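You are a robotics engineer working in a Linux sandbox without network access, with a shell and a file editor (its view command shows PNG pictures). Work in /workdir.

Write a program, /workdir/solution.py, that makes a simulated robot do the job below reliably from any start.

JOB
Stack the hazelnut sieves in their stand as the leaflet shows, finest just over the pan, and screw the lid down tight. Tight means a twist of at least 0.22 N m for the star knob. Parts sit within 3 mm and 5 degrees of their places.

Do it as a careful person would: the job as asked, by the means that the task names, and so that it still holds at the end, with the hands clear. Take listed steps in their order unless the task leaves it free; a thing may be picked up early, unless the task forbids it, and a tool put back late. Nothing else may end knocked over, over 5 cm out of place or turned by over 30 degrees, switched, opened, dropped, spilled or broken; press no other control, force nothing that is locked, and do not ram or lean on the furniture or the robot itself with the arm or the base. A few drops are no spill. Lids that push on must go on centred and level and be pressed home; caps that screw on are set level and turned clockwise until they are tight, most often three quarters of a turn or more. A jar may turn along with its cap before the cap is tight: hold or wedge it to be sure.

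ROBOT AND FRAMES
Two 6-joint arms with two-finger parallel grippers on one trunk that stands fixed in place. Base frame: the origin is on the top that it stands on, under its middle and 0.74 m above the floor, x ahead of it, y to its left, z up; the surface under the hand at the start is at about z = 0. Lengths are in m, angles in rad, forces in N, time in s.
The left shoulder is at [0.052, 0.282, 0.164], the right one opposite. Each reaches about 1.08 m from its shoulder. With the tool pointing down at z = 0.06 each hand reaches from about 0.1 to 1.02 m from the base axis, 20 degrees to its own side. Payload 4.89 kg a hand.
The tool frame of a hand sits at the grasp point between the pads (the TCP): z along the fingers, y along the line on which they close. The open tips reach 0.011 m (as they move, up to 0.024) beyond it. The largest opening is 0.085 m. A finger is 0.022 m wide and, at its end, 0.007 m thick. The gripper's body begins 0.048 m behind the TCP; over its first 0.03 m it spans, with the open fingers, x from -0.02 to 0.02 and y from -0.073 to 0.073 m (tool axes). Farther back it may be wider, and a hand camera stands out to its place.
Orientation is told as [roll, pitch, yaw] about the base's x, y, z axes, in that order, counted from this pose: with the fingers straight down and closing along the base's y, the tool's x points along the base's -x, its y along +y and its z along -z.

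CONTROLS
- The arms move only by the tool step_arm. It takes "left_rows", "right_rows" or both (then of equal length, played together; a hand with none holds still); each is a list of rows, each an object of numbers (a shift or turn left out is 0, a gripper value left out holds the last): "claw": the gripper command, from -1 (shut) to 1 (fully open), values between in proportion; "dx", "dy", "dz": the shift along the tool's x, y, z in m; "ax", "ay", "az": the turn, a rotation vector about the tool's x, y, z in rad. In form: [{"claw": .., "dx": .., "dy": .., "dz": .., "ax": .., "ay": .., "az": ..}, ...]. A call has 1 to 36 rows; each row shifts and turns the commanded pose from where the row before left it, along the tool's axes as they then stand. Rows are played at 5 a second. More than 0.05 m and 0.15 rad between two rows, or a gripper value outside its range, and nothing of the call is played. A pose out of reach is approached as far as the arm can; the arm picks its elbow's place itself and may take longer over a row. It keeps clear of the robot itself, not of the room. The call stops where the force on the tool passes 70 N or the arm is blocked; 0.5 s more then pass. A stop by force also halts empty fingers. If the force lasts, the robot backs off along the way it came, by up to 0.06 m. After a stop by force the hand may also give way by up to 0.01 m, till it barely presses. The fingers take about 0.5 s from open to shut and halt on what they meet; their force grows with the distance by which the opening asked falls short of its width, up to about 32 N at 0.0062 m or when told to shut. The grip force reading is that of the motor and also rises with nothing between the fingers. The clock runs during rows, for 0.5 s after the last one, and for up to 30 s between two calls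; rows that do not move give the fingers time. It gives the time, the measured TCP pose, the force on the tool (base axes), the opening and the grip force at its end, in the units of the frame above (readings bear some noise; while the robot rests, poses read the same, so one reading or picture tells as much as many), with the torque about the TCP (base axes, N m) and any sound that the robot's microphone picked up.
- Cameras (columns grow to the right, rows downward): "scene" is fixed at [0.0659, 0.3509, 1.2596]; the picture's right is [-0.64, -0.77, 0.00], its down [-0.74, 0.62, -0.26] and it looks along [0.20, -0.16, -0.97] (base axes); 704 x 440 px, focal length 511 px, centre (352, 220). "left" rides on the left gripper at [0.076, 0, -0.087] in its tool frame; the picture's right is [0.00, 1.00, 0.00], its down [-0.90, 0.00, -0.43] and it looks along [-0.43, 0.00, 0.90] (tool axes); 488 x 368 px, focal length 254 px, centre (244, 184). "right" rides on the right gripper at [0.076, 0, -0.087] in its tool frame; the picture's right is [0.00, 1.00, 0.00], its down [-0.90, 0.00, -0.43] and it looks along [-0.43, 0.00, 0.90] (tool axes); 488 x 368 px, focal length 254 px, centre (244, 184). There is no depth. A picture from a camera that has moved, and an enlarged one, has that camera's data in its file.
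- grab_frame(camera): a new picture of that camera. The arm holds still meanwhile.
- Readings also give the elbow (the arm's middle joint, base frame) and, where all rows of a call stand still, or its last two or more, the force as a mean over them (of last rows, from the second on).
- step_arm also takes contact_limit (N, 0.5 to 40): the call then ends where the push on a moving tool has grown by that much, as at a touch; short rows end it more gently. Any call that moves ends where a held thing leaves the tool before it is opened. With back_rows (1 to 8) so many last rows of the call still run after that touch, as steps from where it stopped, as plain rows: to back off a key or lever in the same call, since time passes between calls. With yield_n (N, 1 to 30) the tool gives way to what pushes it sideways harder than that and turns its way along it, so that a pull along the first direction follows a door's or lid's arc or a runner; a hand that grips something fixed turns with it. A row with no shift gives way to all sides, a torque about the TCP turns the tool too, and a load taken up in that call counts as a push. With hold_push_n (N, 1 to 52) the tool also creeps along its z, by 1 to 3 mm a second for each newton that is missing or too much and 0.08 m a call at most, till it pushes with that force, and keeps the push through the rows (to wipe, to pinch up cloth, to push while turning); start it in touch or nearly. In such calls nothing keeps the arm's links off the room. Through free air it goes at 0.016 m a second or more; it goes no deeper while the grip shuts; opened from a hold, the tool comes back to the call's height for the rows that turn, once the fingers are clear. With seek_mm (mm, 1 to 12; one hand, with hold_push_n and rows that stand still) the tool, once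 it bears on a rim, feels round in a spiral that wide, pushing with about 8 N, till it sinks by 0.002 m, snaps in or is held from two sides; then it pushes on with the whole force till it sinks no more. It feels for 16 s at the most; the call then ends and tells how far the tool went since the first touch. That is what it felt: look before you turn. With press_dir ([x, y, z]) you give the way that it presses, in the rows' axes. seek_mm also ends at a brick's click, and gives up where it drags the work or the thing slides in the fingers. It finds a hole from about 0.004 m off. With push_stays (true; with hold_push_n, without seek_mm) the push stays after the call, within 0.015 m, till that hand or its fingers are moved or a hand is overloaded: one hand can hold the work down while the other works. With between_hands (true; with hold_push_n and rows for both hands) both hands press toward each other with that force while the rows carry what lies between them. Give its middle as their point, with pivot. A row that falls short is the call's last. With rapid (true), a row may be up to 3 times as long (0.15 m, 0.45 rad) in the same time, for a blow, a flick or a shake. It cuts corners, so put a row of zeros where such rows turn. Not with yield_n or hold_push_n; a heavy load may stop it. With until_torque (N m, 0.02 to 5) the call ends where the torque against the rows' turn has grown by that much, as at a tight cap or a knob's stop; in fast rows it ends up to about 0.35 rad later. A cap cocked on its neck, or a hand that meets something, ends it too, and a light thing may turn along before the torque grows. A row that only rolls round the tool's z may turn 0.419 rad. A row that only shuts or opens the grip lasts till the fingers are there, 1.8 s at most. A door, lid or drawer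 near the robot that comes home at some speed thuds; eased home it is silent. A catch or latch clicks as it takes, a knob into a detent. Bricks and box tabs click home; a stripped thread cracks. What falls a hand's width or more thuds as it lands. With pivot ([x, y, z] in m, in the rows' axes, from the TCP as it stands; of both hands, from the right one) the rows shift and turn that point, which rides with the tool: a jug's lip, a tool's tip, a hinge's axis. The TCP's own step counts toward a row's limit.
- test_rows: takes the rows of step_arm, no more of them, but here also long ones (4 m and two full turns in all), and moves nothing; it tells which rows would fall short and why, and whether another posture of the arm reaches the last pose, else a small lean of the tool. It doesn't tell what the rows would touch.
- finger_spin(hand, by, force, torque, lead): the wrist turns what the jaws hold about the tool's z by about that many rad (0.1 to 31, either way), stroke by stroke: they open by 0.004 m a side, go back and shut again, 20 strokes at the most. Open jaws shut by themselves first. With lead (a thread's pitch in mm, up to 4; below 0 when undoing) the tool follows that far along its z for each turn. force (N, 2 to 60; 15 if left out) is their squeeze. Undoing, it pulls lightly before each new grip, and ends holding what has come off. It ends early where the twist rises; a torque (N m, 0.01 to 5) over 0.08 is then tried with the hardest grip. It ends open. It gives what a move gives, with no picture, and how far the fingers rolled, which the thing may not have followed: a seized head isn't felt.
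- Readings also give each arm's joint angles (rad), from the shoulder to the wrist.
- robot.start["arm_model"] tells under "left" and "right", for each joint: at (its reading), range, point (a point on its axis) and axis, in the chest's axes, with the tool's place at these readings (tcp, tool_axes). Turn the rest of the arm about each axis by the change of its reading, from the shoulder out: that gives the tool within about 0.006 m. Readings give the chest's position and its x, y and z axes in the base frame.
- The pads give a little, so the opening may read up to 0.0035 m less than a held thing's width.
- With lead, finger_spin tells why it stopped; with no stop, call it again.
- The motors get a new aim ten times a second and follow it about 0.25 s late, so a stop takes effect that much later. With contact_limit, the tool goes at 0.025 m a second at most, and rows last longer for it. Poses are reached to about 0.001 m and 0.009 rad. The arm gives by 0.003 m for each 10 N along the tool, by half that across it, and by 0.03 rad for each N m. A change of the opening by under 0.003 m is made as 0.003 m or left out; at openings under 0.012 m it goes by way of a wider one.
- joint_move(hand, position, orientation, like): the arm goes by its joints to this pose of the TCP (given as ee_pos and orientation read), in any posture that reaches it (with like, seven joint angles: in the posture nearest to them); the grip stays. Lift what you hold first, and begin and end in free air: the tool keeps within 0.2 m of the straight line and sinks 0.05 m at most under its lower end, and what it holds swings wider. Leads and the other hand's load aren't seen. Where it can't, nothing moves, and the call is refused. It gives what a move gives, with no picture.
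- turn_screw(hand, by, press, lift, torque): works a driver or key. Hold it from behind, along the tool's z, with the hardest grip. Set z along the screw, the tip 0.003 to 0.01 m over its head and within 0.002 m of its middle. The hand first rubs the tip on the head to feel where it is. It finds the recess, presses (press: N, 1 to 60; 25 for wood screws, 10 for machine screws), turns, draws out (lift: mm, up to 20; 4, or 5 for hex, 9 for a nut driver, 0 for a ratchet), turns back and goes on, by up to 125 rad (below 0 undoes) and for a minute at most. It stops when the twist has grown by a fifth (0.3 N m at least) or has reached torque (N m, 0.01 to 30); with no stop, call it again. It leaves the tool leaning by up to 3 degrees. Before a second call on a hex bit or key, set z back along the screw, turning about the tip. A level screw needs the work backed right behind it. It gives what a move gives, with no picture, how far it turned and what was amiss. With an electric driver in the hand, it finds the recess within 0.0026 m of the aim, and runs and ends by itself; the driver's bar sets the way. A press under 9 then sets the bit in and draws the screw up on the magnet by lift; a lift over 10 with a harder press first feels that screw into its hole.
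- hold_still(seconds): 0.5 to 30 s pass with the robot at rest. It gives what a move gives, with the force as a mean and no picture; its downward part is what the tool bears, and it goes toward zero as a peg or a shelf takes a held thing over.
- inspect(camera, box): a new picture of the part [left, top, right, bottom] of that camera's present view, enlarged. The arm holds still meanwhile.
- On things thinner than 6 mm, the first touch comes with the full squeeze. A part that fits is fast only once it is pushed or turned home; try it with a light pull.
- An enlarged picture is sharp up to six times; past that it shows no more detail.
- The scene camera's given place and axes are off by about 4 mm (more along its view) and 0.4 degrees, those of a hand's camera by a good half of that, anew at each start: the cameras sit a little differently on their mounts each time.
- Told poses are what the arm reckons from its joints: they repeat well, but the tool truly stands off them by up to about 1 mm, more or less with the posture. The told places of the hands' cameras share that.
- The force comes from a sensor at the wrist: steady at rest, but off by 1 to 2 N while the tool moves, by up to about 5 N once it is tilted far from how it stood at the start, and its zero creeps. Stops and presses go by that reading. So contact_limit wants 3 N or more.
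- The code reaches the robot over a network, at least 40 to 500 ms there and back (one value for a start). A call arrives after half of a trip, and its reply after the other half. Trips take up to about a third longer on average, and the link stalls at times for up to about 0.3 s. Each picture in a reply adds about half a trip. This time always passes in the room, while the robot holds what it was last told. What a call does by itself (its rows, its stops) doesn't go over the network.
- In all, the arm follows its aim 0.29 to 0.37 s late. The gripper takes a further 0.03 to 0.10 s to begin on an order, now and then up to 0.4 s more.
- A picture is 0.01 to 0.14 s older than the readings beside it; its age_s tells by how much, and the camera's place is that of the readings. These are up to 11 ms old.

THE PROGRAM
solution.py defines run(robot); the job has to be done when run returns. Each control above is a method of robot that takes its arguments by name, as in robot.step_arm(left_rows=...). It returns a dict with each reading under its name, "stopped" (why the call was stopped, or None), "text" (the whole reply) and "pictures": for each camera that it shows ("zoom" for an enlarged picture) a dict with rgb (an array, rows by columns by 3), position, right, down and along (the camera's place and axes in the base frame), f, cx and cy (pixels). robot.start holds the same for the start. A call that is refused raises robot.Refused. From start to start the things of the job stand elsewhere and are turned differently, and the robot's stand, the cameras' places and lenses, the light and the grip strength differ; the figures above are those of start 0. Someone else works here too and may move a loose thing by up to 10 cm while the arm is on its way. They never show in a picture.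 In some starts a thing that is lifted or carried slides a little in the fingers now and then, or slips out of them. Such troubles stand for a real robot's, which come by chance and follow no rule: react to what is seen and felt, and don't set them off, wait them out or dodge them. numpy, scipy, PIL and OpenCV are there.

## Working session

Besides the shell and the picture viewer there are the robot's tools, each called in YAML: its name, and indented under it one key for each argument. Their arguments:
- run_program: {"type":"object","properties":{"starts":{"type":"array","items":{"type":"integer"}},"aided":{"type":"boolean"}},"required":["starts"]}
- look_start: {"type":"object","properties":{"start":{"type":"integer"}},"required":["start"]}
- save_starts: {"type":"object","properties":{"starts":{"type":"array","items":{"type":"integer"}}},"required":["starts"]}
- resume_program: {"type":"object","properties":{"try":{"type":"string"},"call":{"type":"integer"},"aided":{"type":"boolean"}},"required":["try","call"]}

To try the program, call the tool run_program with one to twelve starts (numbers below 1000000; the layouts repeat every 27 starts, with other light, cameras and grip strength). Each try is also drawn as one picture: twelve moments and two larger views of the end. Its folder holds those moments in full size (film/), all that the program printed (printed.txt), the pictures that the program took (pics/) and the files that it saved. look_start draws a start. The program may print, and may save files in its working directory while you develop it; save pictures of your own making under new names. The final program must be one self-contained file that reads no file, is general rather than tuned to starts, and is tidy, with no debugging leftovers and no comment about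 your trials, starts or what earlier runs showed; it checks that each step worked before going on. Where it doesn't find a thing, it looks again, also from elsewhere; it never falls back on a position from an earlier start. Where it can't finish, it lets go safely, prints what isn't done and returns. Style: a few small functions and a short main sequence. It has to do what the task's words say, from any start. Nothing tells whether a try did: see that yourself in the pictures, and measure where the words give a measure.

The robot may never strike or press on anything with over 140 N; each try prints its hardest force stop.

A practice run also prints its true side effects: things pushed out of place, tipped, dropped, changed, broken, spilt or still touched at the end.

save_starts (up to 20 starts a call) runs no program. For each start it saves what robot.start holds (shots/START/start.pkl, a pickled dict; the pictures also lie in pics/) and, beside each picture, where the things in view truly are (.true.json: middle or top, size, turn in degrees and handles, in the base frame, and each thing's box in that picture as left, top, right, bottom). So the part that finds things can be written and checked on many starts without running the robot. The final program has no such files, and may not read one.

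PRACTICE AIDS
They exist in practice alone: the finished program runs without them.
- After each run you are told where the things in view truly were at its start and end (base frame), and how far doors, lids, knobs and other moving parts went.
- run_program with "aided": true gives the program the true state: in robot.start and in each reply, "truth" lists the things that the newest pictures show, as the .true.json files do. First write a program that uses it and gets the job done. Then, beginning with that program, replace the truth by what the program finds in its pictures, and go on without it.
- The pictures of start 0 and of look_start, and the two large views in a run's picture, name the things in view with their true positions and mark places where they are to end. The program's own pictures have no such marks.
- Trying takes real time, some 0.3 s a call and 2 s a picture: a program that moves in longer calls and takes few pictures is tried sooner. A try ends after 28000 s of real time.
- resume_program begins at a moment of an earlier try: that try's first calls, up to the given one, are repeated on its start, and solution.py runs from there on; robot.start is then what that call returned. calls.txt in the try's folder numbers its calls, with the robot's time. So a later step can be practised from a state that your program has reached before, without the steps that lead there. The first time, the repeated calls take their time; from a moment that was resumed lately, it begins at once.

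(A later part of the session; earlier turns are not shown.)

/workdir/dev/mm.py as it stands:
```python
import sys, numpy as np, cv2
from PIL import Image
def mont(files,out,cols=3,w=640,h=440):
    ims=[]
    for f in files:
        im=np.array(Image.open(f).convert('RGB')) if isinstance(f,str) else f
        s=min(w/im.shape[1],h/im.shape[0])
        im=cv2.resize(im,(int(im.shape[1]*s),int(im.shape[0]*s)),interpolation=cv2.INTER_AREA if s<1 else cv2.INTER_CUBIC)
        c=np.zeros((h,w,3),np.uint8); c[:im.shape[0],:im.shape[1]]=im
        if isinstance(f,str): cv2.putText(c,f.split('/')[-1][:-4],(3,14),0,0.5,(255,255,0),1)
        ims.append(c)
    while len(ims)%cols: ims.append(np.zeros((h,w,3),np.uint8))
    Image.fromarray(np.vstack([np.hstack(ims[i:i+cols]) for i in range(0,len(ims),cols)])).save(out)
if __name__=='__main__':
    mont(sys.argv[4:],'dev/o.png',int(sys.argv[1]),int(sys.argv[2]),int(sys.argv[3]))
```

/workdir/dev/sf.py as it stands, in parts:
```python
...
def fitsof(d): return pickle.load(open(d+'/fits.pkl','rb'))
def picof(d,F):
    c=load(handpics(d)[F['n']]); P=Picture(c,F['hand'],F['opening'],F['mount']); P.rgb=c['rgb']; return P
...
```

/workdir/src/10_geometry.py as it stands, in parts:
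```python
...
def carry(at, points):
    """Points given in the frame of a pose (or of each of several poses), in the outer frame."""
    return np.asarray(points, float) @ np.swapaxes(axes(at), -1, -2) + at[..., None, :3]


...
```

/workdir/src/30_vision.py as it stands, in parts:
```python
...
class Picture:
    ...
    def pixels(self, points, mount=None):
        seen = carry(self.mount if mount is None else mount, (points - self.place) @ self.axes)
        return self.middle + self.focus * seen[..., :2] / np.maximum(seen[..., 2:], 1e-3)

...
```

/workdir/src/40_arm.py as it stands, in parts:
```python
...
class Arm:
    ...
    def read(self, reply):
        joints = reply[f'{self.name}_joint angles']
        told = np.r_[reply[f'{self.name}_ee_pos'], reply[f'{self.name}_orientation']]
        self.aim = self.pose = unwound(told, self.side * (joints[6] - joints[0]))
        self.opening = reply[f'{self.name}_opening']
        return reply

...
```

run_program:
  starts: [83,84,85,87,90,93]

```text
start 83: the program ran to its end; ended at 786 s after 302 calls; force stops 0; side effects: none; picture: runs/027_start83/film.png
truly, at the start (base frame, m): sieve pan middle [0.411, -0.39, 0.02], turned -28.0 degrees; red sieve middle [0.476, -0.195, 0.02], turned 134.0 degrees; yellow sieve middle [0.411, 0.426, 0.02], turned -166.0 degrees; green sieve middle [0.206, -0.349, 0.02], turned 62.0 degrees; sieve lid middle [0.409, 0.221, 0.019], turned 94.0 degrees; star knob middle [0.204, -0.142, 0.01], turned 22.0 degrees; star knob middle [0.26, -0.519, 0.01], turned -146.0 degrees; leaflet middle [0.661, 0.3, 0.133], turned -91.0 degrees
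truly, at the end (base frame, m): sieve pan middle [0.33, -0.03, 0.05], turned 29.0 degrees; red sieve middle [0.331, -0.031, 0.082], turned 180.0 degrees; yellow sieve middle [0.331, -0.031, 0.114], turned -131.0 degrees; green sieve middle [0.33, -0.031, 0.146], turned 74.0 degrees; blue sieve middle [0.331, -0.03, 0.178], turned 146.0 degrees; sieve lid middle [0.33, -0.031, 0.209], turned 90.0 degrees; star knob middle [0.33, 0.048, 0.216], turned 8.0 degrees; star knob middle [0.33, -0.108, 0.216], turned -103.0 degrees; leaflet middle [0.661, 0.3, 0.133], turned -91.0 degrees
Done.

start 84: the program ran to its end; ended at 824 s after 309 calls; force stops 0; side effects: none; picture: runs/027_start84/film.png
truly, at the start (base frame, m): sieve pan middle [0.417, -0.563, 0.02], turned -7.0 degrees; red sieve middle [0.651, -0.251, 0.02], turned 111.0 degrees; yellow sieve middle [0.242, 0.289, 0.02], turned -94.0 degrees; green sieve middle [0.352, -0.361, 0.02], turned -68.0 degrees; blue sieve middle [0.166, -0.07, 0.02], turned 12.0 degrees; sieve lid middle [0.488, 0.149, 0.019], turned -83.0 degrees; star knob middle [0.166, -0.53, 0.01], turned -38.0 degrees; leaflet middle [0.695, 0.2, 0.133], turned -94.0 degrees
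truly, at the end (base frame, m): sieve pan middle [0.381, -0.13, 0.05], turned 100.0 degrees; red sieve middle [0.38, -0.13, 0.082], turned -144.0 degrees; yellow sieve middle [0.38, -0.13, 0.114], turned 161.0 degrees; green sieve middle [0.38, -0.131, 0.146], turned -130.0 degrees; blue sieve middle [0.38, -0.13, 0.178], turned 11.0 degrees; sieve lid middle [0.379, -0.13, 0.209], turned -90.0 degrees; star knob middle [0.38, -0.052, 0.216], turned 42.0 degrees; star knob middle [0.38, -0.208, 0.216], turned -32.0 degrees; leaflet middle [0.695, 0.2, 0.133], turned -94.0 degrees
Trouble with the red: it is not where it was.
Done.

start 85: the program ran to its end; ended at 819 s after 306 calls; force stops 0; side effects: none; picture: runs/027_start85/film.png
truly, at the start (base frame, m): sieve pan middle [0.524, -0.065, 0.02], turned -103.0 degrees; red sieve middle [0.271, -0.292, 0.02], turned 70.0 degrees; yellow sieve middle [0.406, 0.683, 0.02], turned -153.0 degrees; green sieve middle [0.235, -0.048, 0.02], turned -81.0 degrees; blue sieve middle [0.573, 0.119, 0.02], turned 53.0 degrees; sieve lid middle [0.392, 0.41, 0.019], turned 162.0 degrees; star knob middle [0.266, 0.186, 0.01], turned 15.0 degrees; star knob middle [0.441, -0.207, 0.01], turned -50.0 degrees; leaflet middle [0.659, 0.494, 0.133], turned -86.0 degrees
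truly, at the end (base frame, m): sieve pan middle [0.38, 0.17, 0.05], turned -59.0 degrees; red sieve middle [0.38, 0.17, 0.082], turned -169.0 degrees; yellow sieve middle [0.38, 0.17, 0.114], turned 87.0 degrees; green sieve middle [0.38, 0.17, 0.146], turned -127.0 degrees; blue sieve middle [0.38, 0.17, 0.178], turned 25.0 degrees; sieve lid middle [0.38, 0.171, 0.209], turned 90.0 degrees; star knob middle [0.38, 0.248, 0.216], turned -89.0 degrees; star knob middle [0.38, 0.092, 0.216], turned -34.0 degrees; leaflet middle [0.659, 0.494, 0.133], turned -86.0 degrees
Trouble with the red: the right arm did not arrive: stopped in row 10 (right hand): the force on the tool changed by as much as was asked; the commanded pose now lies on the row's line, as far along as the tool got.
Done.

start 87: the program ran to its end; ended at 971 s after 395 calls; force stops 0; side effects: none; picture: runs/027_start87/film.png
truly, at the start (base frame, m): sieve pan middle [0.421, -0.326, 0.02], turned 4.0 degrees; red sieve middle [0.601, -0.195, 0.02], turned -99.0 degrees; yellow sieve middle [0.446, 0.473, 0.02], turned 147.0 degrees; green sieve middle [0.251, -0.114, 0.02], turned 29.0 degrees; blue sieve middle [0.188, 0.074, 0.02], turned -118.0 degrees; sieve lid middle [0.428, 0.207, 0.019], turned -175.0 degrees; star knob middle [0.171, -0.369, 0.01], turned -125.0 degrees; leaflet middle [0.703, 0.271, 0.133], turned -88.0 degrees
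truly, at the end (base frame, m): sieve pan middle [0.38, 0.02, 0.05], turned -45.0 degrees; red sieve middle [0.38, 0.02, 0.082], turned -1.0 degrees; yellow sieve middle [0.38, 0.021, 0.114], turned 64.0 degrees; green sieve middle [0.379, 0.021, 0.146], turned 93.0 degrees; blue sieve middle [0.38, 0.021, 0.178], turned -133.0 degrees; sieve lid middle [0.38, 0.021, 0.209], turned 91.0 degrees; star knob middle [0.38, -0.058, 0.216], turned 29.0 degrees; star knob middle [0.38, 0.098, 0.216], turned 12.0 degrees
Trouble with the pan: the right arm did not arrive: stopped in row 11 (right hand): the force on the tool changed by as much as was asked; the commanded pose now lies on the row's line, as far along as the tool got.
Trouble with the red: it has slipped out of the fingers.
Trouble with the lid: it has slipped out of the fingers.
Done.

start 90: the program ran to its end; ended at 1136 s after 474 calls; force stops 0; side effects: none; picture: runs/027_start90/film.png
truly, at the start (base frame, m): sieve pan middle [0.478, -0.265, 0.02], turned -153.0 degrees; red sieve middle [0.574, -0.018, 0.02], turned -48.0 degrees; yellow sieve middle [0.272, 0.35, 0.02], turned 44.0 degrees; green sieve middle [0.181, -0.17, 0.02], turned 57.0 degrees; blue sieve middle [0.202, 0.133, 0.02], turned 116.0 degrees; sieve lid middle [0.465, 0.247, 0.019], turned -79.0 degrees; star knob middle [0.334, -0.257, 0.01], turned -15.0 degrees; star knob middle [0.227, -0.379, 0.01], turned 74.0 degrees; leaflet middle [0.686, 0.333, 0.133], turned -91.0 degrees
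truly, at the end (base frame, m): sieve pan middle [0.38, 0.02, 0.05], turned -101.0 degrees; red sieve middle [0.379, 0.02, 0.082], turned 31.0 degrees; yellow sieve middle [0.379, 0.02, 0.114], turned -90.0 degrees; green sieve middle [0.379, 0.02, 0.146], turned 99.0 degrees; blue sieve middle [0.379, 0.02, 0.178], turned 130.0 degrees; sieve lid middle [0.38, 0.02, 0.209], turned -90.0 degrees; star knob middle [0.38, 0.098, 0.216], turned 7.0 degrees; star knob middle [0.38, -0.058, 0.216], turned -108.0 degrees; leaflet middle [0.686, 0.333, 0.133], turned -91.0 degrees
Trouble with the pan: it is not where it was.
Trouble with the pan: it is not where it was.
Trouble with the pan: it is not where it was.
Trouble with the pan: it has slipped out of the fingers.
Trouble with the red: it has slipped out of the fingers.
Trouble with the green: it has slipped out of the fingers.
Done.

start 93: the program ran to its end; ended at 683 s after 505 calls; force stops 0; side effects: none; picture: runs/027_start93/film.png
truly, at the start (base frame, m): sieve pan middle [0.393, -0.217, 0.02], turned 97.0 degrees; red sieve middle [0.581, -0.114, 0.02], turned -73.0 degrees; yellow sieve middle [0.233, 0.401, 0.02], turned 176.0 degrees; green sieve middle [0.208, 0.055, 0.02], turned -105.0 degrees; blue sieve middle [0.22, 0.227, 0.02], turned -117.0 degrees; sieve lid middle [0.434, 0.234, 0.019], turned 120.0 degrees; star knob middle [0.543, -0.321, 0.01], turned -127.0 degrees; star knob middle [0.14, -0.231, 0.01], turned -168.0 degrees; leaflet middle [0.668, 0.401, 0.133], turned -91.0 degrees
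truly, at the end (base frame, m): sieve pan middle [0.38, 0.069, 0.05], turned 156.0 degrees; red sieve middle [0.38, 0.07, 0.082], turned -4.0 degrees; yellow sieve middle [0.381, 0.07, 0.114], turned 38.0 degrees; green sieve middle [0.38, 0.069, 0.146], turned -150.0 degrees; blue sieve middle [0.38, 0.07, 0.178], turned -175.0 degrees; sieve lid middle [0.38, 0.07, 0.209], turned -90.0 degrees; star knob middle [0.38, 0.148, 0.223], turned -30.0 degrees; star knob middle [0.042, -0.211, 0.016], turned -137.0 degrees; leaflet middle [0.668, 0.401, 0.133], turned -91.0 degrees
Trouble with the red: it is not where it was.
Trouble with the blue: it has slipped out of the fingers.
Trouble with the knob: it has slipped out of the fingers.
Trouble with the knob: it is not where it was.
Trouble with the knob: it is not where it was.
Trouble with the knob: it is not where it was.
Trouble with the knob: it is not where it was.
Trouble with the knob: it is not where it was.
Trouble with the knob: it is not where it was.
Trouble with the knob: no hand has room to get there.
Not done: the knob is not in its place.
```

```bash
cd /workdir; grep -v "^.*fit#.*check_hold" runs/027_start93/log.txt | cut -c1-220 | sed -n '/knob/,$p' | tail -n 90 | head -n 70
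```

```text
 272.3   fit#56 take<install blue q 0.65 [0.2231 0.2206 0.     0.     0.     0.    ] d [-0.9 -1.4  0.   0.   0.   0. ] op 0.0295
 274.5 approach left [0.2382 0.1641 0.036  0.     0.     0.2618]
 278.2     left {'contact_limit': 8} -> [ 0.2383  0.1639  0.0358 -0.002   0.004   0.26  ] op 0.0295 F [-1.4 -0.2  0.3]   
 278.2   fit#57 take<install blue q 0.56 [0.223  0.2206 0.     0.     0.     0.    ] d [-0.1 -0.   0.   0.   0.   0. ] op 0.0295
 284.9 approach left [ 0.3381  0.0298  0.194  -0.0015  0.0025 -0.7841]
 291.4     left {'contact_limit': 4} -> [ 0.339   0.0279  0.1946  0.003   0.002  -0.782 ] op 0.0043 F [-0.8 -0.9  1.2] stopped in row 14 (left hand): the force on the tool changed  
 293.6     left {'hold_push_n': 6, 'press_dir': [-0.0, -0.0, 1.0]} -> [ 0.339   0.0278  0.1946  0.003   0.002  -0.782 ] op 0.0043 F [-1.7  0.3  6.3]   
 297.2   fit#62 in_place<install blue q 0.66 [ 0.3812  0.0694  0.1581  0.0003 -0.      0.0013] d [ 0.3 -0.5  0.1  0.3 -0.   0. ] op 0.0300
 302.1 approach left [0.432  0.246  0.044  0.     0.     0.5236]
 302.1   fit#63 take<install lid q 0.71 [0.4352 0.2343 0.     0.     0.     0.5201] d [  3.2 -11.7   0.    0.    0.   -3.5] op 0.0499
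 308.2 approach left [ 0.4352  0.2343  0.044   0.      0.     -2.6215]
 311.7     left {'contact_limit': 8} -> [ 0.4359  0.2344  0.0431  0.     -0.003  -2.621 ] op 0.0499 F [-1.5 -0.3  1.3]   
 311.7   fit#64 take<install lid q 0.69 [0.4346 0.2341 0.     0.     0.     0.5201] d [-0.6 -0.2  0.   0.   0.   0. ] op 0.0499
 322.4 approach left [0.3797 0.0696 0.233  0.0012 0.0046 0.006 ]
 328.3     left {'contact_limit': 4} -> [0.3783 0.0697 0.2329 0.     0.002  0.002 ] op 0.0247 F [-0.6 -0.8 -2. ] stopped in row 14 (left hand): the force on the tool changed  
 330.6     left {'hold_push_n': 6, 'press_dir': [-0.0, 0.0, 1.0]} -> [0.3784 0.0696 0.2329 0.     0.     0.002 ] op 0.0247 F [-1.5 -0.1  2.8]   
 333.7   fit#68 in_place<install lid q 0.61 [0.3813 0.07   0.19   0.0022 0.0003 0.0013] d [0.5 0.1 0.  2.2 0.3 0. ] op 0.0504
 340.4 approach right [ 0.1425 -0.2256  0.0289  0.      0.4     1.0472]
 340.4   fit#69 take<install knob q 0.66 [ 0.1407 -0.2306  0.      0.      0.      0.21  ] d [  0.7  -0.6   0.    0.    0.  210. ] op 0.0552
 342.3 approach right [ 0.1423 -0.2258  0.0289  0.      0.4     1.2572]
 345.8     right {'contact_limit': 8} -> [ 0.1421 -0.2263  0.0291  0.      0.4     1.258 ] op 0.0552 F [0.3 0.5 0.4]   
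 345.8   fit#70 take<install knob q 0.65 [ 0.1407 -0.2307  0.      0.      0.      0.21  ] d [ 0.  -0.1  0.   0.   0.   0. ] op 0.0552
 349.2    LOST knob right [ 0.15   -0.1996  0.0929] -> [ 0.1523 -0.1957  0.102 ] 15 it has slipped out of the fingers
 349.2 PRINT Trouble with the knob: it has slipped out of the fingers.
 359.5 approach left [ 0.3809  0.1478  0.2415  0.      0.     -1.5763]
 359.5   fit#72 in_place<install knob q 0.42 [ 0.3809  0.1529  0.2111 -0.0089 -0.     -0.0324] d [  0.2   5.   -2.4  -8.9  -0.  -33.7] op 0.0557
 373.6 parts {'knob': [[0.044, -0.202, 0.0], [0.544, -0.322, 0.0]]}
 379.9 approach right [ 0.0465 -0.1976  0.0289  0.      0.4     1.0472]
 379.9   fit#77 take<install knob q 0.44 [ 0.0451 -0.2012  0.      0.      0.     -0.2933] d [   1.1    0.8    0.     0.     0.  -293.3] op 0.0552
 382.0 approach right [ 0.0488 -0.1977  0.0289  0.      0.4     0.7539]
 385.7     right {'contact_limit': 8} -> [ 0.048  -0.1971  0.0292 -0.002   0.4     0.754 ] op 0.0552 F [-0.4  0.1  0.4]   
 385.7   fit#78 take<install knob q 0.44 [ 0.0404 -0.2002  0.      0.      0.     -0.2933] d [-4.7  1.   0.   0.   0.   0. ] op 0.0552
 394.7 approach right [ 0.3884  0.1454  0.2485 -0.0676  0.4395  0.0985]
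 400.2     right {'contact_limit': 4} -> [0.3854 0.1536 0.2511 0.071  0.491  0.37  ] op 0.0204 F [-4.9 12.  -2.9] stopped in row 12 (right hand): the force on the tool change  
 402.4     right {'hold_push_n': 6, 'press_dir': [-0.47, -0.06, 0.88]} -> [0.385  0.1537 0.2494 0.073  0.483  0.375 ] op 0.0204 F [-5.  13.9  4.6]   
 402.4 PRINT Trouble with the knob: it is not where it was.
 414.9     right {'contact_limit': 4} -> [ 0.0503 -0.2025  0.0326 -0.014   0.405   0.75  ] op 0.0199 F [ 0.1 -0.4  1. ] stopped in row 25 (right hand): the force on the tool change  
 425.7 approach left [ 0.3809  0.1478  0.2415  0.      0.     -1.5763]
 425.7   fit#82 in_place<install knob q 0.42 [ 0.3809  0.1528  0.2135 -0.07    0.      0.0258] d [  0.1   5.   -0.  -70.    0.   24.5] op 0.0552
 439.6 parts {'knob': [[0.54, -0.326, 0.0], [0.036, -0.21, 0.0]]}
 445.0 approach right [ 0.54  -0.326  0.028  0.     0.    -0.   ]
 445.0   fit#87 take<install knob q 0.72 [ 0.5432 -0.321   0.      0.      0.     -0.1284] d [   3.2    5.     0.     0.     0.  -128.4] op 0.0552
 446.7 approach right [ 0.5432 -0.321   0.028   0.      0.     -0.1284]
 450.2     right {'contact_limit': 8} -> [ 0.5442 -0.3205  0.0284 -0.002   0.     -0.133 ] op 0.0552 F [ 0.3 -0.2  0.4]   
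 450.2   fit#88 take<install knob q 0.68 [ 0.5431 -0.3208  0.      0.      0.     -0.1284] d [-0.   0.2  0.   0.   0.   0. ] op 0.0552
 457.9 approach right [ 0.3815  0.1475  0.2415  0.0015 -0.0196  1.488 ]
 463.4     right {'contact_limit': 4} -> [ 0.3809  0.1473  0.2411  0.005  -0.021   1.44  ] op 0.0317 F [-0.1  0.   0.9] stopped in row 14 (right hand): the force on the tool change  
 465.6     right {'hold_push_n': 6, 'press_dir': [0.02, -0.0, 1.0]} -> [ 0.3809  0.1473  0.2411  0.003  -0.025   1.44  ] op 0.0317 F [-0.8  2.9  4.8]   
 468.6   fit#92 in_place<install knob q 0.74 [ 0.3809  0.1478  0.2135 -0.     -0.0009 -0.5301] d [  -0.1    0.1   -0.    -0.    -0.9 -524.6] op 0.0552
 475.4 approach right [ 0.0385 -0.2056  0.0289  0.      0.4     1.0472]
 475.4   fit#93 take<install knob q 0.33 [ 0.0414 -0.2097  0.      0.      0.      0.1902] d [  5.4   0.3   0.    0.    0.  190.2] op 0.0552
 475.4   fit#93 take<install knob q 0.33 [ 0.0414 -0.2098  0.      0.      0.      0.1944] d [  5.4   0.2   0.    0.    0.  194.4] op 0.0552
 475.4 PRINT Trouble with the knob: it is not where it was.
 480.9 approach right [ 0.3801 -0.0082  0.2415  0.      0.      1.5653]
 480.9   fit#94 in_place<install knob q 0.39 [ 0.381  -0.009   0.206   0.0003 -0.      0.0372] d [ 0.9 -0.7 -7.5  0.3 -0.  42.6] op 0.0552
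 495.2 parts {'knob': [[0.036, -0.21, 0.0]]}
 507.1 approach right [ 0.0404 -0.2075  0.0289  0.     -0.4     3.6652]
 507.1   fit#99 take<install knob q 0.31 [ 0.0409 -0.2089  0.      0.      0.      0.0958] d [ 4.9  1.1  0.   0.   0.  95.8] op 0.0552
 507.1   fit#99 take<install knob q 0.31 [ 0.041  -0.2089  0.      0.      0.      0.0966] d [ 5.   1.1  0.   0.   0.  96.6] op 0.0552
 507.1 PRINT Trouble with the knob: it is not where it was.
 515.3 approach right [ 0.3801 -0.0082  0.2415  0.      0.      1.5653]
 515.3   fit#100 in_place<install knob q 0.39 [ 0.381  -0.009   0.2056 -0.0003  0.0002  0.0314] d [ 0.9 -0.8 -7.9 -0.3  0.2 36.9] op 0.0552
 531.5 parts {'knob': [[0.036, -0.21, 0.0]]}
 544.0 approach right [ 0.0385 -0.2056  0.0289  0.      0.4     1.0472]
 544.0   fit#105 take<install knob q 0.30 [ 0.0405 -0.2103  0.      0.      0.      0.0403] d [ 4.5 -0.3  0.   0.   0.  40.3] op 0.0552
 544.0   fit#105 take<install knob q 0.30 [ 0.0406 -0.2103  0.      0.      0.      0.0455] d [ 4.6 -0.3  0.   0.   0.  45.5] op 0.0552
 544.0 PRINT Trouble with the knob: it is not where it was.
 549.6 approach right [ 0.3801 -0.0082  0.2415  0.      0.      1.5653]
 549.6   fit#106 in_place<install knob q 0.39 [ 0.3807 -0.009   0.2055  0.0001 -0.0001  0.0445] d [ 0.7 -0.8 -8.   0.1 -0.1 50. ] op 0.0552
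 569.4 parts {'knob': [[0.384, -0.17, 0.0]]}
```

```bash
cd /workdir; cut -c1-200 runs/027_start90/log.txt | head -n 75
```

```text
  16.5 parts {'red': [[0.568, -0.018, 0.0]], 'yellow': [[0.276, 0.334, 0.0]], 'green': [[0.176, -0.17, 0.0]], 'blue': [[0.2, 0.134, 0.0]], 'lid': [[0.46, 0.25, 0.262]], 'pan': [[0.476, -0.266, 0.0]], 
  46.0 calib left [ 0.0007 -0.0012 -0.0005 -0.0006 -0.0028 -0.0015] [ 0.3788  0.0212 -0.0006]
  81.2 calib right [-0.0006  0.0012  0.0068  0.0002  0.0021 -0.0044] [ 0.3783  0.0195 -0.0047]
  89.2 approach right [ 0.4609 -0.2095  0.036   0.      0.      0.2618]
  89.2   fit#14 take<install pan q 0.49 [ 0.4775 -0.2647  0.      0.      0.      0.    ] d [1.5 1.3 0.  0.  0.  0. ] op 0.0305
  92.2 approach right [ 0.4624 -0.2082  0.036   0.      0.      0.2618]
  96.2     right {'contact_limit': 8} -> [ 0.4624 -0.2085  0.0359  0.      0.003   0.262 ] op 0.0305 F [-0.1  0.4 -0.2]   
  96.2   fit#15 take<install pan q 0.41 [ 0.4775 -0.2647  0.      0.      0.      0.    ] d [-0. -0.  0.  0.  0.  0.] op 0.0305
  96.2   fit#15 take<install pan q 0.41 [ 0.4775 -0.2647  0.      0.      0.      0.    ] d [ 0. -0.  0.  0.  0.  0.] op 0.0305
  96.2 PRINT Trouble with the pan: it is not where it was.
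 108.0 approach right [0.4347 0.0041 0.066  0.     0.     1.3043]
 108.0   fit#16 in_place<install pan q 0.43 [ 0.3808  0.0162  0.0332  0.0043  0.0001 -0.0047] d [ 2.5 -3.3  3.2  4.3  0.1  0. ] op 0.0305
 129.6 parts {'red': [[0.568, -0.018, 0.0]], 'yellow': [[0.272, 0.338, 0.0]], 'green': [[0.18, -0.166, 0.0]], 'blue': [[0.208, 0.126, 0.0]], 'lid': [[0.464, 0.246, 0.262]], 'pan': [[0.476, -0.266, 0.0
 138.6 approach right [ 0.476  -0.3245  0.036   0.      0.      0.    ]
 138.6   fit#21 take<install pan q 0.52 [ 0.478  -0.2661  0.      0.      0.      0.    ] d [ 2.  -0.1  0.   0.   0.   0. ] op 0.0300
 141.9 approach right [ 0.478  -0.3246  0.036   0.      0.      0.    ]
 145.9     right {'contact_limit': 8} -> [ 0.479  -0.3246  0.0353  0.001   0.      0.003 ] op 0.0300 F [-0.1  0.6 -0.3]   
 145.9   fit#22 take<install pan q 0.39 [ 0.478  -0.2667  0.      0.      0.      0.    ] d [ 0.  -0.5  0.   0.   0.   0. ] op 0.0300
 145.9   fit#22 take<install pan q 0.39 [ 0.478  -0.2667  0.      0.      0.      0.    ] d [ 0.  -0.6  0.   0.   0.   0. ] op 0.0300
 145.9 PRINT Trouble with the pan: it is not where it was.
 158.1 approach right [0.4347 0.0041 0.066  0.     0.     1.3043]
 158.1   fit#23 in_place<install pan q 0.43 [ 0.3809  0.016   0.0333  0.0043  0.0002 -0.0047] d [ 2.6 -3.5  3.3  4.3  0.2  0. ] op 0.0300
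 179.4 parts {'red': [[0.568, -0.018, 0.0]], 'yellow': [[0.276, 0.338, 0.0]], 'green': [[0.18, -0.166, 0.0]], 'blue': [[0.204, 0.126, 0.0]], 'lid': [[0.464, 0.246, 0.262]], 'pan': [[0.476, -0.266, 0.0
 188.5 approach right [ 0.4467 -0.3167  0.036   0.      0.     -0.5236]
 188.5   fit#28 take<install pan q 0.50 [ 0.4771 -0.2662  0.      0.      0.      0.    ] d [ 1.1 -0.2  0.   0.   0.   0. ] op 0.0300
 191.8 approach right [ 0.4479 -0.3169  0.036   0.      0.     -0.5236]
 195.7     right {'contact_limit': 8} -> [ 0.4483 -0.3167  0.0354  0.002  -0.002  -0.522 ] op 0.0300 F [ 0.   0.4 -0.3]   
 195.7   fit#29 take<install pan q 0.41 [ 0.477  -0.2666  0.      0.      0.      0.    ] d [-0.1 -0.4  0.   0.   0.   0. ] op 0.0300
 195.7   fit#29 take<install pan q 0.41 [ 0.477  -0.2666  0.      0.      0.      0.    ] d [-0.1 -0.4  0.   0.   0.   0. ] op 0.0300
 195.7 PRINT Trouble with the pan: it is not where it was.
 209.0 approach right [0.4347 0.0041 0.066  0.     0.     1.3043]
 209.0   fit#30 in_place<install pan q 0.42 [ 0.3805  0.0163  0.0323  0.0241 -0.0002 -0.0047] d [ 2.2 -3.2  2.3 24.1 -0.2  0. ] op 0.0300
 236.2 parts {'red': [[0.572, -0.018, 0.0]], 'yellow': [[0.276, 0.338, 0.0]], 'green': [[0.18, -0.166, 0.0]], 'blue': [[0.204, 0.126, 0.0]], 'lid': [[0.464, 0.246, 0.262]], 'pan': [[0.476, -0.266, 0.0
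 245.4 approach right [ 0.4346 -0.2246  0.036   0.      0.      0.7854]
 245.4   fit#35 take<install pan q 0.48 [ 0.4772 -0.2646  0.      0.      0.      0.    ] d [1.2 1.4 0.  0.  0.  0. ] op 0.0305
 248.7 approach right [ 0.4358 -0.2232  0.036   0.      0.      0.7854]
 252.6     right {'contact_limit': 8} -> [ 0.4365 -0.2226  0.0358  0.002   0.      0.791 ] op 0.0305 F [-0.2  0.3 -0.3]   
 252.6   fit#36 take<install pan q 0.45 [ 0.4776 -0.2646  0.      0.      0.      0.    ] d [0.4 0.  0.  0.  0.  0. ] op 0.0305
 254.6    LOST pan right [ 0.4363 -0.2227  0.0358] -> [ 0.4359 -0.2225  0.1065] 2 it has slipped out of the fingers
 254.6 PRINT Trouble with the pan: it has slipped out of the fingers.
 265.4 approach right [0.4347 0.0041 0.066  0.     0.     1.3043]
 265.4   fit#37 in_place<install pan q 0.43 [ 0.3807  0.0165  0.0324  0.0217 -0.0002 -0.0047] d [ 2.4 -3.   2.4 21.7 -0.2  0. ] op 0.0300
 288.6 parts {'red': [[0.568, -0.018, 0.0]], 'yellow': [[0.272, 0.338, 0.0]], 'green': [[0.18, -0.166, 0.0]], 'blue': [[0.204, 0.126, 0.0]], 'lid': [[0.464, 0.246, 0.262]], 'pan': [[0.476, -0.262, 0.0
 298.0 approach right [ 0.5052 -0.3127  0.036   0.      0.      0.5236]
 298.0   fit#42 take<install pan q 0.55 [ 0.4787 -0.2628  0.      0.      0.      0.    ] d [ 2.7 -0.8  0.   0.   0.   0. ] op 0.0305
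 301.4 approach right [ 0.5079 -0.3134  0.036   0.      0.      0.5236]
 305.1     right {'contact_limit': 8} -> [ 0.5086 -0.3135  0.0363 -0.004   0.002   0.522 ] op 0.0305 F [-0.3  0.7 -0.5]   
 305.1   fit#43 take<install pan q 0.45 [ 0.4791 -0.2618  0.      0.      0.      0.    ] d [0.4 0.9 0.  0.  0.  0. ] op 0.0305
 308.4   fit#44 check_hold<take pan q 0.56 [ 0.4792 -0.2631  0.0654 -0.0135 -0.0023 -0.0016] d [ 0.5 -0.1 -4.3 -6.4 -0.5  0. ] op 0.0043
 314.2 approach right [ 0.4368  0.0188  0.0699  0.0058 -0.0028  1.566 ]
 314.2   fit#45 check_hold<put pan q 0.65 [ 0.3782  0.0188  0.2638 -0.0132  0.0026  1.0435] d [  0.3   1.7  -5.1 -18.3   5.4   0.1] op 0.0031
 317.1   fit#46 check_hold<put pan q 0.65 [0.3783 0.0184 0.0649 0.0096 0.0005 1.0426] d [  0.1   1.6  -5.  -11.4   6.9   0.1] op 0.0031
 322.8     right {'contact_limit': 4} -> [ 0.4377  0.0174  0.0721  0.006  -0.017   1.566 ] op 0.0031 F [ 0.5  1.4 -1.3] stopped in row 14 (right hand): the force on the tool change  
 325.4     right {'hold_push_n': 6, 'press_dir': [0.02, -0.01, 1.0]} -> [ 0.4378  0.0173  0.0701  0.009  -0.014   1.564 ] op 0.0031 F [1.7 1.1 3.6]   
 325.4   fit#47 check_hold<put pan q 0.58 [0.3789 0.0204 0.0308 0.0073 0.018  1.0406] d [-0.1  2.2 -3.8 -7.5 25.6  0.2] op 0.0031
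 329.3   fit#48 in_place<install pan q 0.66 [ 0.3789  0.0204  0.0284 -0.0004  0.     -0.0047] d [ 0.6  0.9 -1.6 -0.4  0.   0. ] op 0.0300
 334.6 approach right [0.5173 0.0113 0.036  0.     0.     1.0472]
 334.6   fit#49 take<install red q 0.51 [ 0.5735 -0.0177  0.      0.      0.      0.    ] d [5.5 0.3 0.  0.  0.  0. ] op 0.0300
 337.7 approach right [0.5229 0.0116 0.036  0.     0.     1.0472]
 341.4     right {'contact_limit': 8} -> [ 0.5222  0.0117  0.0351 -0.005   0.002   1.044 ] op 0.0300 F [-0.3  0.3 -0.8]   
 341.4   fit#50 take<install red q 0.42 [ 0.5738 -0.0177  0.      0.      0.      0.    ] d [ 0.2 -0.   0.   0.   0.   0. ] op 0.0300
 344.9   fit#51 check_hold<take red q 0.51 [ 0.5721 -0.0169  0.0683  0.0061  0.008  -0.0031] d [-0.6  0.6 -0.8 -1.1  7.5  0. ] op 0.0043
 344.9    LOST red right [0.5221 0.0117 0.1053] -> [0.4233 0.0229 0.2987] 12 it has slipped out of the fingers
 344.9 PRINT Trouble with the red: it has slipped out of the fingers.
 355.3 approach right [0.4368 0.0192 0.098  0.     0.     1.5661]
 355.3   fit#52 in_place<install red q 0.33 [ 0.3783  0.0187  0.0619  0.     -0.0002 -0.0047] d [-0.  -0.8 -0.1  0.  -0.2  0. ] op 0.0300
 376.4 parts {'red': [[0.548, -0.01, 0.0]], 'yellow': [[0.272, 0.338, 0.0]], 'green': [[0.18, -0.166, 0.0]], 'blue': [[0.204, 0.126, 0.0]], 'lid': [[0.464, 0.246, 0.262]], 'knob': [[0.332, -0.258, 0.0
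 386.1 approach right [ 0.5631 -0.0665  0.036   0.      0.      0.2618]
 386.1   fit#57 take<install red q 0.57 [ 0.5548 -0.0117  0.      0.      0.      0.    ] d [ 6.8 -1.7  0.   0.   0.   0. ] op 0.0300
 389.1 approach right [ 0.5699 -0.0682  0.036   0.      0.      0.2618]
 392.8     right {'contact_limit': 8} -> [ 0.5699 -0.068   0.036  -0.002   0.002   0.262 ] op 0.0300 F [-0.2 -0.4  0.1]   
 392.8   fit#58 take<install red q 0.45 [ 0.5551 -0.0114  0.      0.      0.      0.    ] d [0.3 0.3 0.  0.  0.  0. ] op 0.0300
 396.1   fit#59 check_hold<take red q 0.59 [ 0.5539 -0.0115  0.0673 -0.0088 -0.0048  0.0002] d [-0.2 -0.2 -2.6 -5.4 -5.9  0. ] op 0.0036
 401.6 approach right [0.4369 0.0196 0.1002 0.0068 0.0043 1.5661]
 401.6   fit#60 check_hold<put red q 0.60 [ 0.3783  0.0201  0.2655 -0.012   0.0047  1.3003] d [  0.4  -0.3  -1.4 -20.    7.7   0.1] op 0.0036
```

```bash
cd /workdir; cat dev/lib.py dev/sf.py dev/t14.py dev/main_drop.py; ls runs/026_start55/pics | head -50; cat runs/026_start55/log.txt | cut -c1-200 | tail -n 30
```

```text
import glob,json,re,sys,time,os,numpy as np,cv2
sys.path.insert(0,'dev');from u import load,save
from mm import mont
for f in ('00_head','10_geometry','20_parts','30_vision'): exec(open(f'src/{f}.py').read())
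LAY=json.load(open('dev/layouts.json'))
np.set_printoptions(precision=4,suppress=True,linewidth=170)
CAM=np.array([[0,1,0],[.9035,0,.4286],[.4286,0,-.9035]]).T
def pic(f,opening=.085,mount=None):
    c=load(f); M=np.array([c['right'],c['down'],c['along']]).T
    R=Rotation.from_matrix(M@CAM.T); p=c['position']-R.apply([-.0763,0,.087])
    P=Picture(c,np.r_[p,R.as_euler('xyz')],opening,pose() if mount is None else mount); P.rgb=c['rgb']; P.file=f; return P
def startof(f): return int(re.search(r'(?:start|shots/)(\d+)',f).group(1))
def truth(s,name):
    k={'pan':'sieve pan','lid':'sieve lid','knob':'star knob'}.get(name,name+' sieve')
    return [t for t in LAY[str(s%27)] if t['name']==k]
def handpics(d): return [f for f in sorted(glob.glob(d+'/pics/*.png')) if re.search('left|right',f)]
def draw(P,name,at,z=2,crop=False,edges=None):
    im=cv2.resize(P.rgb,None,fx=z,fy=z,interpolation=cv2.INTER_CUBIC); e=SHAPES[name].edges(carry(inverse(at),[P.place])[0]) if edges is None else edges; e=e[:len(e)//2]
    uv=(P.pixels(carry(at,e))+.5)*z-.5
    for u,v in uv.clip(-1e4,1e4): cv2.circle(im,(int(u*16),int(v*16)),14,(255,0,255),-1,cv2.LINE_AA,4)
    if crop:
        a=np.maximum(uv.min(0)-12*z,0).astype(int);b=(uv.max(0)+12*z).astype(int);im=im[a[1]:b[1],a[0]:b[0]]
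    return im
def handof(P):
    R=Rotation.from_matrix(P.axes@CAM.T); return np.r_[P.place-R.apply([-.0763,0,.087]),R.as_euler('xyz')]
# show fits: python3 dev/sf.py RUN n1 n2 ...   (picture numbers of the log)
exec(open('dev/lib.py').read())
import pickle
def fitsof(d): return pickle.load(open(d+'/fits.pkl','rb'))
def picof(d,F):
    c=load(handpics(d)[F['n']]); P=Picture(c,F['hand'],F['opening'],F['mount']); P.rgb=c['rgb']; return P
if __name__=='__main__' and sys.argv[0].endswith('sf.py'):
    d=glob.glob('runs/'+sys.argv[1]+'*')[0]; FS={F['n']:F for F in fitsof(d)}; ims=[]
    for a in sys.argv[2:]:
        n=int(a.strip('cr'))
        if n not in FS: ims.append(load(handpics(d)[n])['rgb']); continue
        F=FS[n]; P=picof(d,F); P.rgb=(255*(P.rgb/255.)**.7).astype(np.uint8)
        im=np.ascontiguousarray(draw(P,F['name'],F['found'],z=4 if 'c' in a else 2,crop='c' in a,edges=np.zeros((2,3)) if a[-1]=='r' and 'c' not in a else None)); cv2.putText(im,f"{n} q{F['q']:.2f}",(4,24),0,.8,(255,255,0),2); ims.append(im)
    k=len(ims); cols=min(k,4 if k!=6 else 3); mont(ims,'dev/o.png',cols,min(640,1800//cols),min(480,1400//cols))
exec(open('dev/lib.py').read())
K={55:[(.152,-.453),(.177,.022)],61:[(.531,-.213),(.407,-.261)],62:[(.348,-.388),(.445,-.362)]}
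ims=[]
for s,ks in K.items():
    fs=handpics(f'runs/026_start{s}')[-6:]
    for k in ks:
        got=[]
        for f in fs:
            P=pic(f); u,v=P.pixels(np.array([[*k,.012]]))[0]; dist=np.linalg.norm(P.place-(*k,0))
            w=int(.04*254/dist)
            if w<u<488-w and w<v<368-w and P.free[int(v),int(u)]: got.append((dist,P.rgb[int(v)-w:int(v)+w,int(u)-w:int(u)+w]))
        got.sort(key=lambda g:g[0]); ims+=[(255*(g[1]/255.)**.6).astype(np.uint8) for g in (got+got)[:2]]
mont(ims,'dev/m0.png',6,214,214)
def run(robot):
    cell=Cell(robot)
    pictures=survey(cell); note_fixtures(cell,pictures); note_parts(cell,pictures)
    for arm in cell.arms: measure_stand(cell,arm)
    rng=np.random.default_rng(int(abs(robot.start['left_ee_pos'][0])*1e4))
    for k,lean in enumerate(([0.,.9],[.3,1.3],[0,1.6])[rng.integers(3)]):
        try:
            arm=take(cell,'knob'); o=arm.origin.copy()
            arm.go(o+pose(z=.08)); arm.load=None
            if lean: arm.go(o+pose(z=.09,pitch=min(lean,.9)))
            arm.grip(.06); arm.play([{'dz':0}]*6)
            cell.travel(arm,o+pose(z=.25)); arm.look(); cell.travel(arm,o+pose(z=.07)); arm.look(); cell.travel(arm,o+pose(z=.25))
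        except Trouble as e: print(e); recover(cell)
    survey(cell)
000_left.json
000_left.png
000_right.json
000_right.png
000_scene.json
000_scene.png
003_left.json
003_left.png
006_right.json
006_right.png
010_left.json
010_left.png
015_right.json
015_right.png
024_left.json
024_left.png
028_left.json
028_left.png
032_left.json
032_left.png
035_left.json
035_left.png
042_right.json
042_right.png
046_right.json
046_right.png
050_right.json
050_right.png
055_right.json
055_right.png
058_right.json
058_right.png
063_right.json
063_right.png
067_right.json
067_right.png
074_right.json
074_right.png
077_right.json
077_right.png
083_right.json
083_right.png
089_right.json
089_right.png
092_right.json
092_right.png
101_right.json
101_right.png
104_right.json
104_right.png
  11.8 parts {'red': [[0.584, -0.19, 0.0]], 'yellow': [[0.476, 0.426, 0.0]], 'green': [[0.12, -0.154, 0.0]], 'blue': [[0.276, 0.246, 0.0]], 'lid': [[0.468, 0.194, 0.0]], 'pan': [[0.38, -0.25, 0.0]], '
  37.2 calib left [-0.0022  0.0007 -0.0019  0.0013 -0.0077  0.0031] [ 0.3789 -0.0301  0.0045]
  67.1 calib right [ 0.0001 -0.0034  0.0001 -0.0013  0.0015  0.0034] [ 0.379  -0.0309  0.0045]
  70.9 approach right [ 0.216  -0.006   0.028   0.      0.      1.0472]
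  70.9   fit#14 take<run knob q 0.68 [ 0.2181 -0.0066  0.      0.      0.      0.3637] d [  2.1  -0.6   0.    0.    0.  363.7] op 0.0553
  72.8 approach right [ 0.2181 -0.0066  0.028   0.      0.      1.4109]
  76.5     right {'contact_limit': 8} -> [ 0.2188 -0.0065  0.0276  0.002   0.002   1.407 ] op 0.0553 F [0.1 0.2 0.6]   
  76.5   fit#15 take<run knob q 0.70 [ 0.218  -0.0066  0.      0.      0.      0.3637] d [-0.1  0.1  0.   0.   0.   0. ] op 0.0553
  79.0   fit#16 check_hold<take knob q 0.78 [ 0.2176 -0.0075  0.0698 -0.0288  0.0189  0.3716] d [ -0.7  -0.4   0.  -29.8  17.2   2.8] op 0.0329
  92.7 approach right [ 0.348  -0.49    0.028   0.      0.     -1.0472]
  92.7   fit#19 take<run knob q 0.67 [ 0.3489 -0.4777  0.      0.      0.      0.4841] d [  0.9  12.3   0.    0.    0.  484.1] op 0.0557
  94.8 approach right [ 0.3489 -0.4777  0.028   0.      0.     -0.5631]
  98.5     right {'contact_limit': 8} -> [ 0.3496 -0.4775  0.028  -0.002   0.     -0.564 ] op 0.0557 F [0.3 0.5 0.3]   
  98.5   fit#20 take<run knob q 0.63 [ 0.3491 -0.4776  0.      0.      0.      0.4841] d [0.2 0.1 0.  0.  0.  0. ] op 0.0557
 101.4   fit#21 check_hold<take knob q 0.71 [ 0.3485 -0.4788  0.0695  0.0238  0.0138  0.4958] d [ 0.  -1.  -0.8 23.8 13.8 12.6] op 0.0340
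 105.6     right {} -> [ 0.3493 -0.4771  0.1185  0.007   0.901  -0.555 ] op 0.0608 F [-0.9  0.6 -1.7]  ['heard: thud'] 
 126.6 END
```

```bash
cd /workdir; cat > dev/t15.py <<'E'
exec(open('dev/sf.py').read().split("if __name__")[0])
d=glob.glob('runs/'+sys.argv[1]+'*')[0]; FS={F['n']:F for F in fitsof(d)}; ims=[]
for n in map(int,sys.argv[2:]):
    F=FS[n]; P=picof(d,F); u,v=P.pixels(carry(F['found'],[[0,0,.01]]))[0]; w=int(.032*254/np.linalg.norm(P.place-F['found'][:3]))
    im=cv2.copyMakeBorder(P.rgb,200,200,200,200,cv2.BORDER_CONSTANT)[int(v)+200-w:int(v)+200+w,int(u)+200-w:int(u)+200+w]
    im=cv2.resize((255*(im/255.)**.6).astype(np.uint8),(300,300),interpolation=cv2.INTER_CUBIC); cv2.putText(im,f"{n} q{F['q']:.2f}",(4,24),0,.7,(255,255,0),2); ims.append(im)
mont(ims,'dev/o.png',5,300,300)
E
python3 dev/t15.py 027_start93 69 70 71 77 78 79 80 93 99 105
```

```text
(no output)
```

View /workdir/dev/o.png

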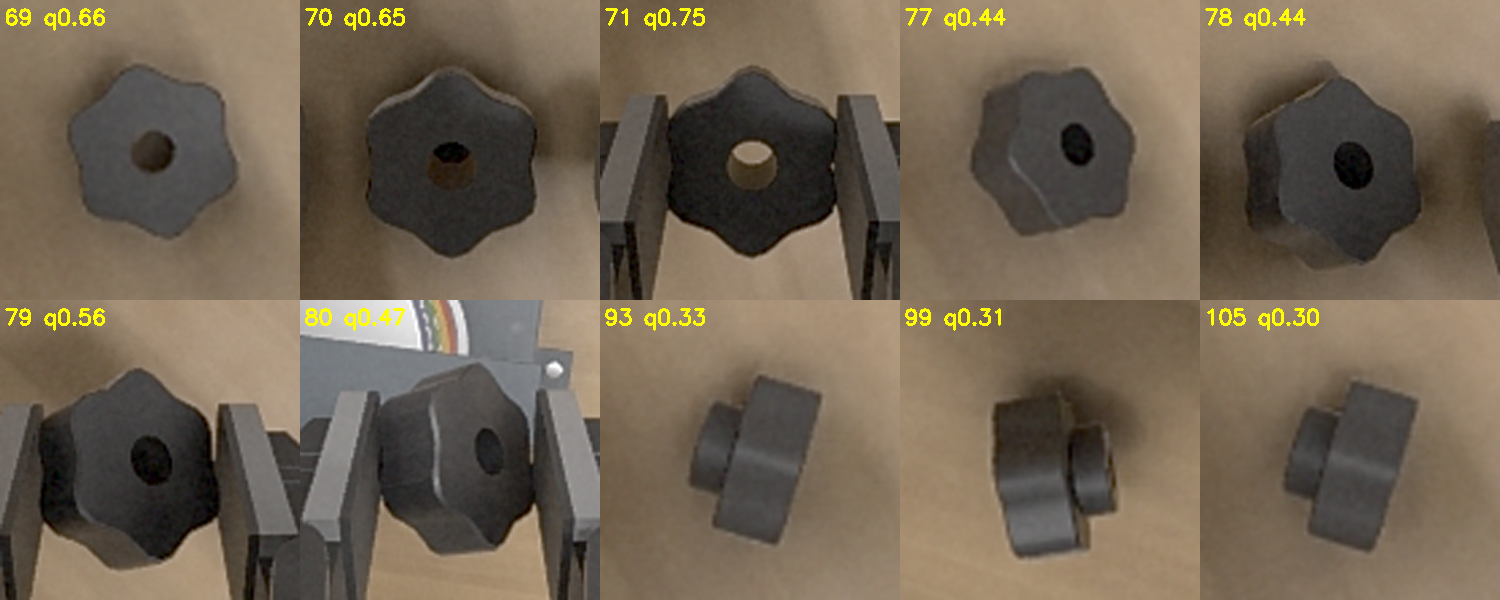

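```bash
cd /workdir; python3 dev/t14.py; python3 dev/sf.py 027_start90 14 15 36 16 50 48
```

```text
(no output)
```

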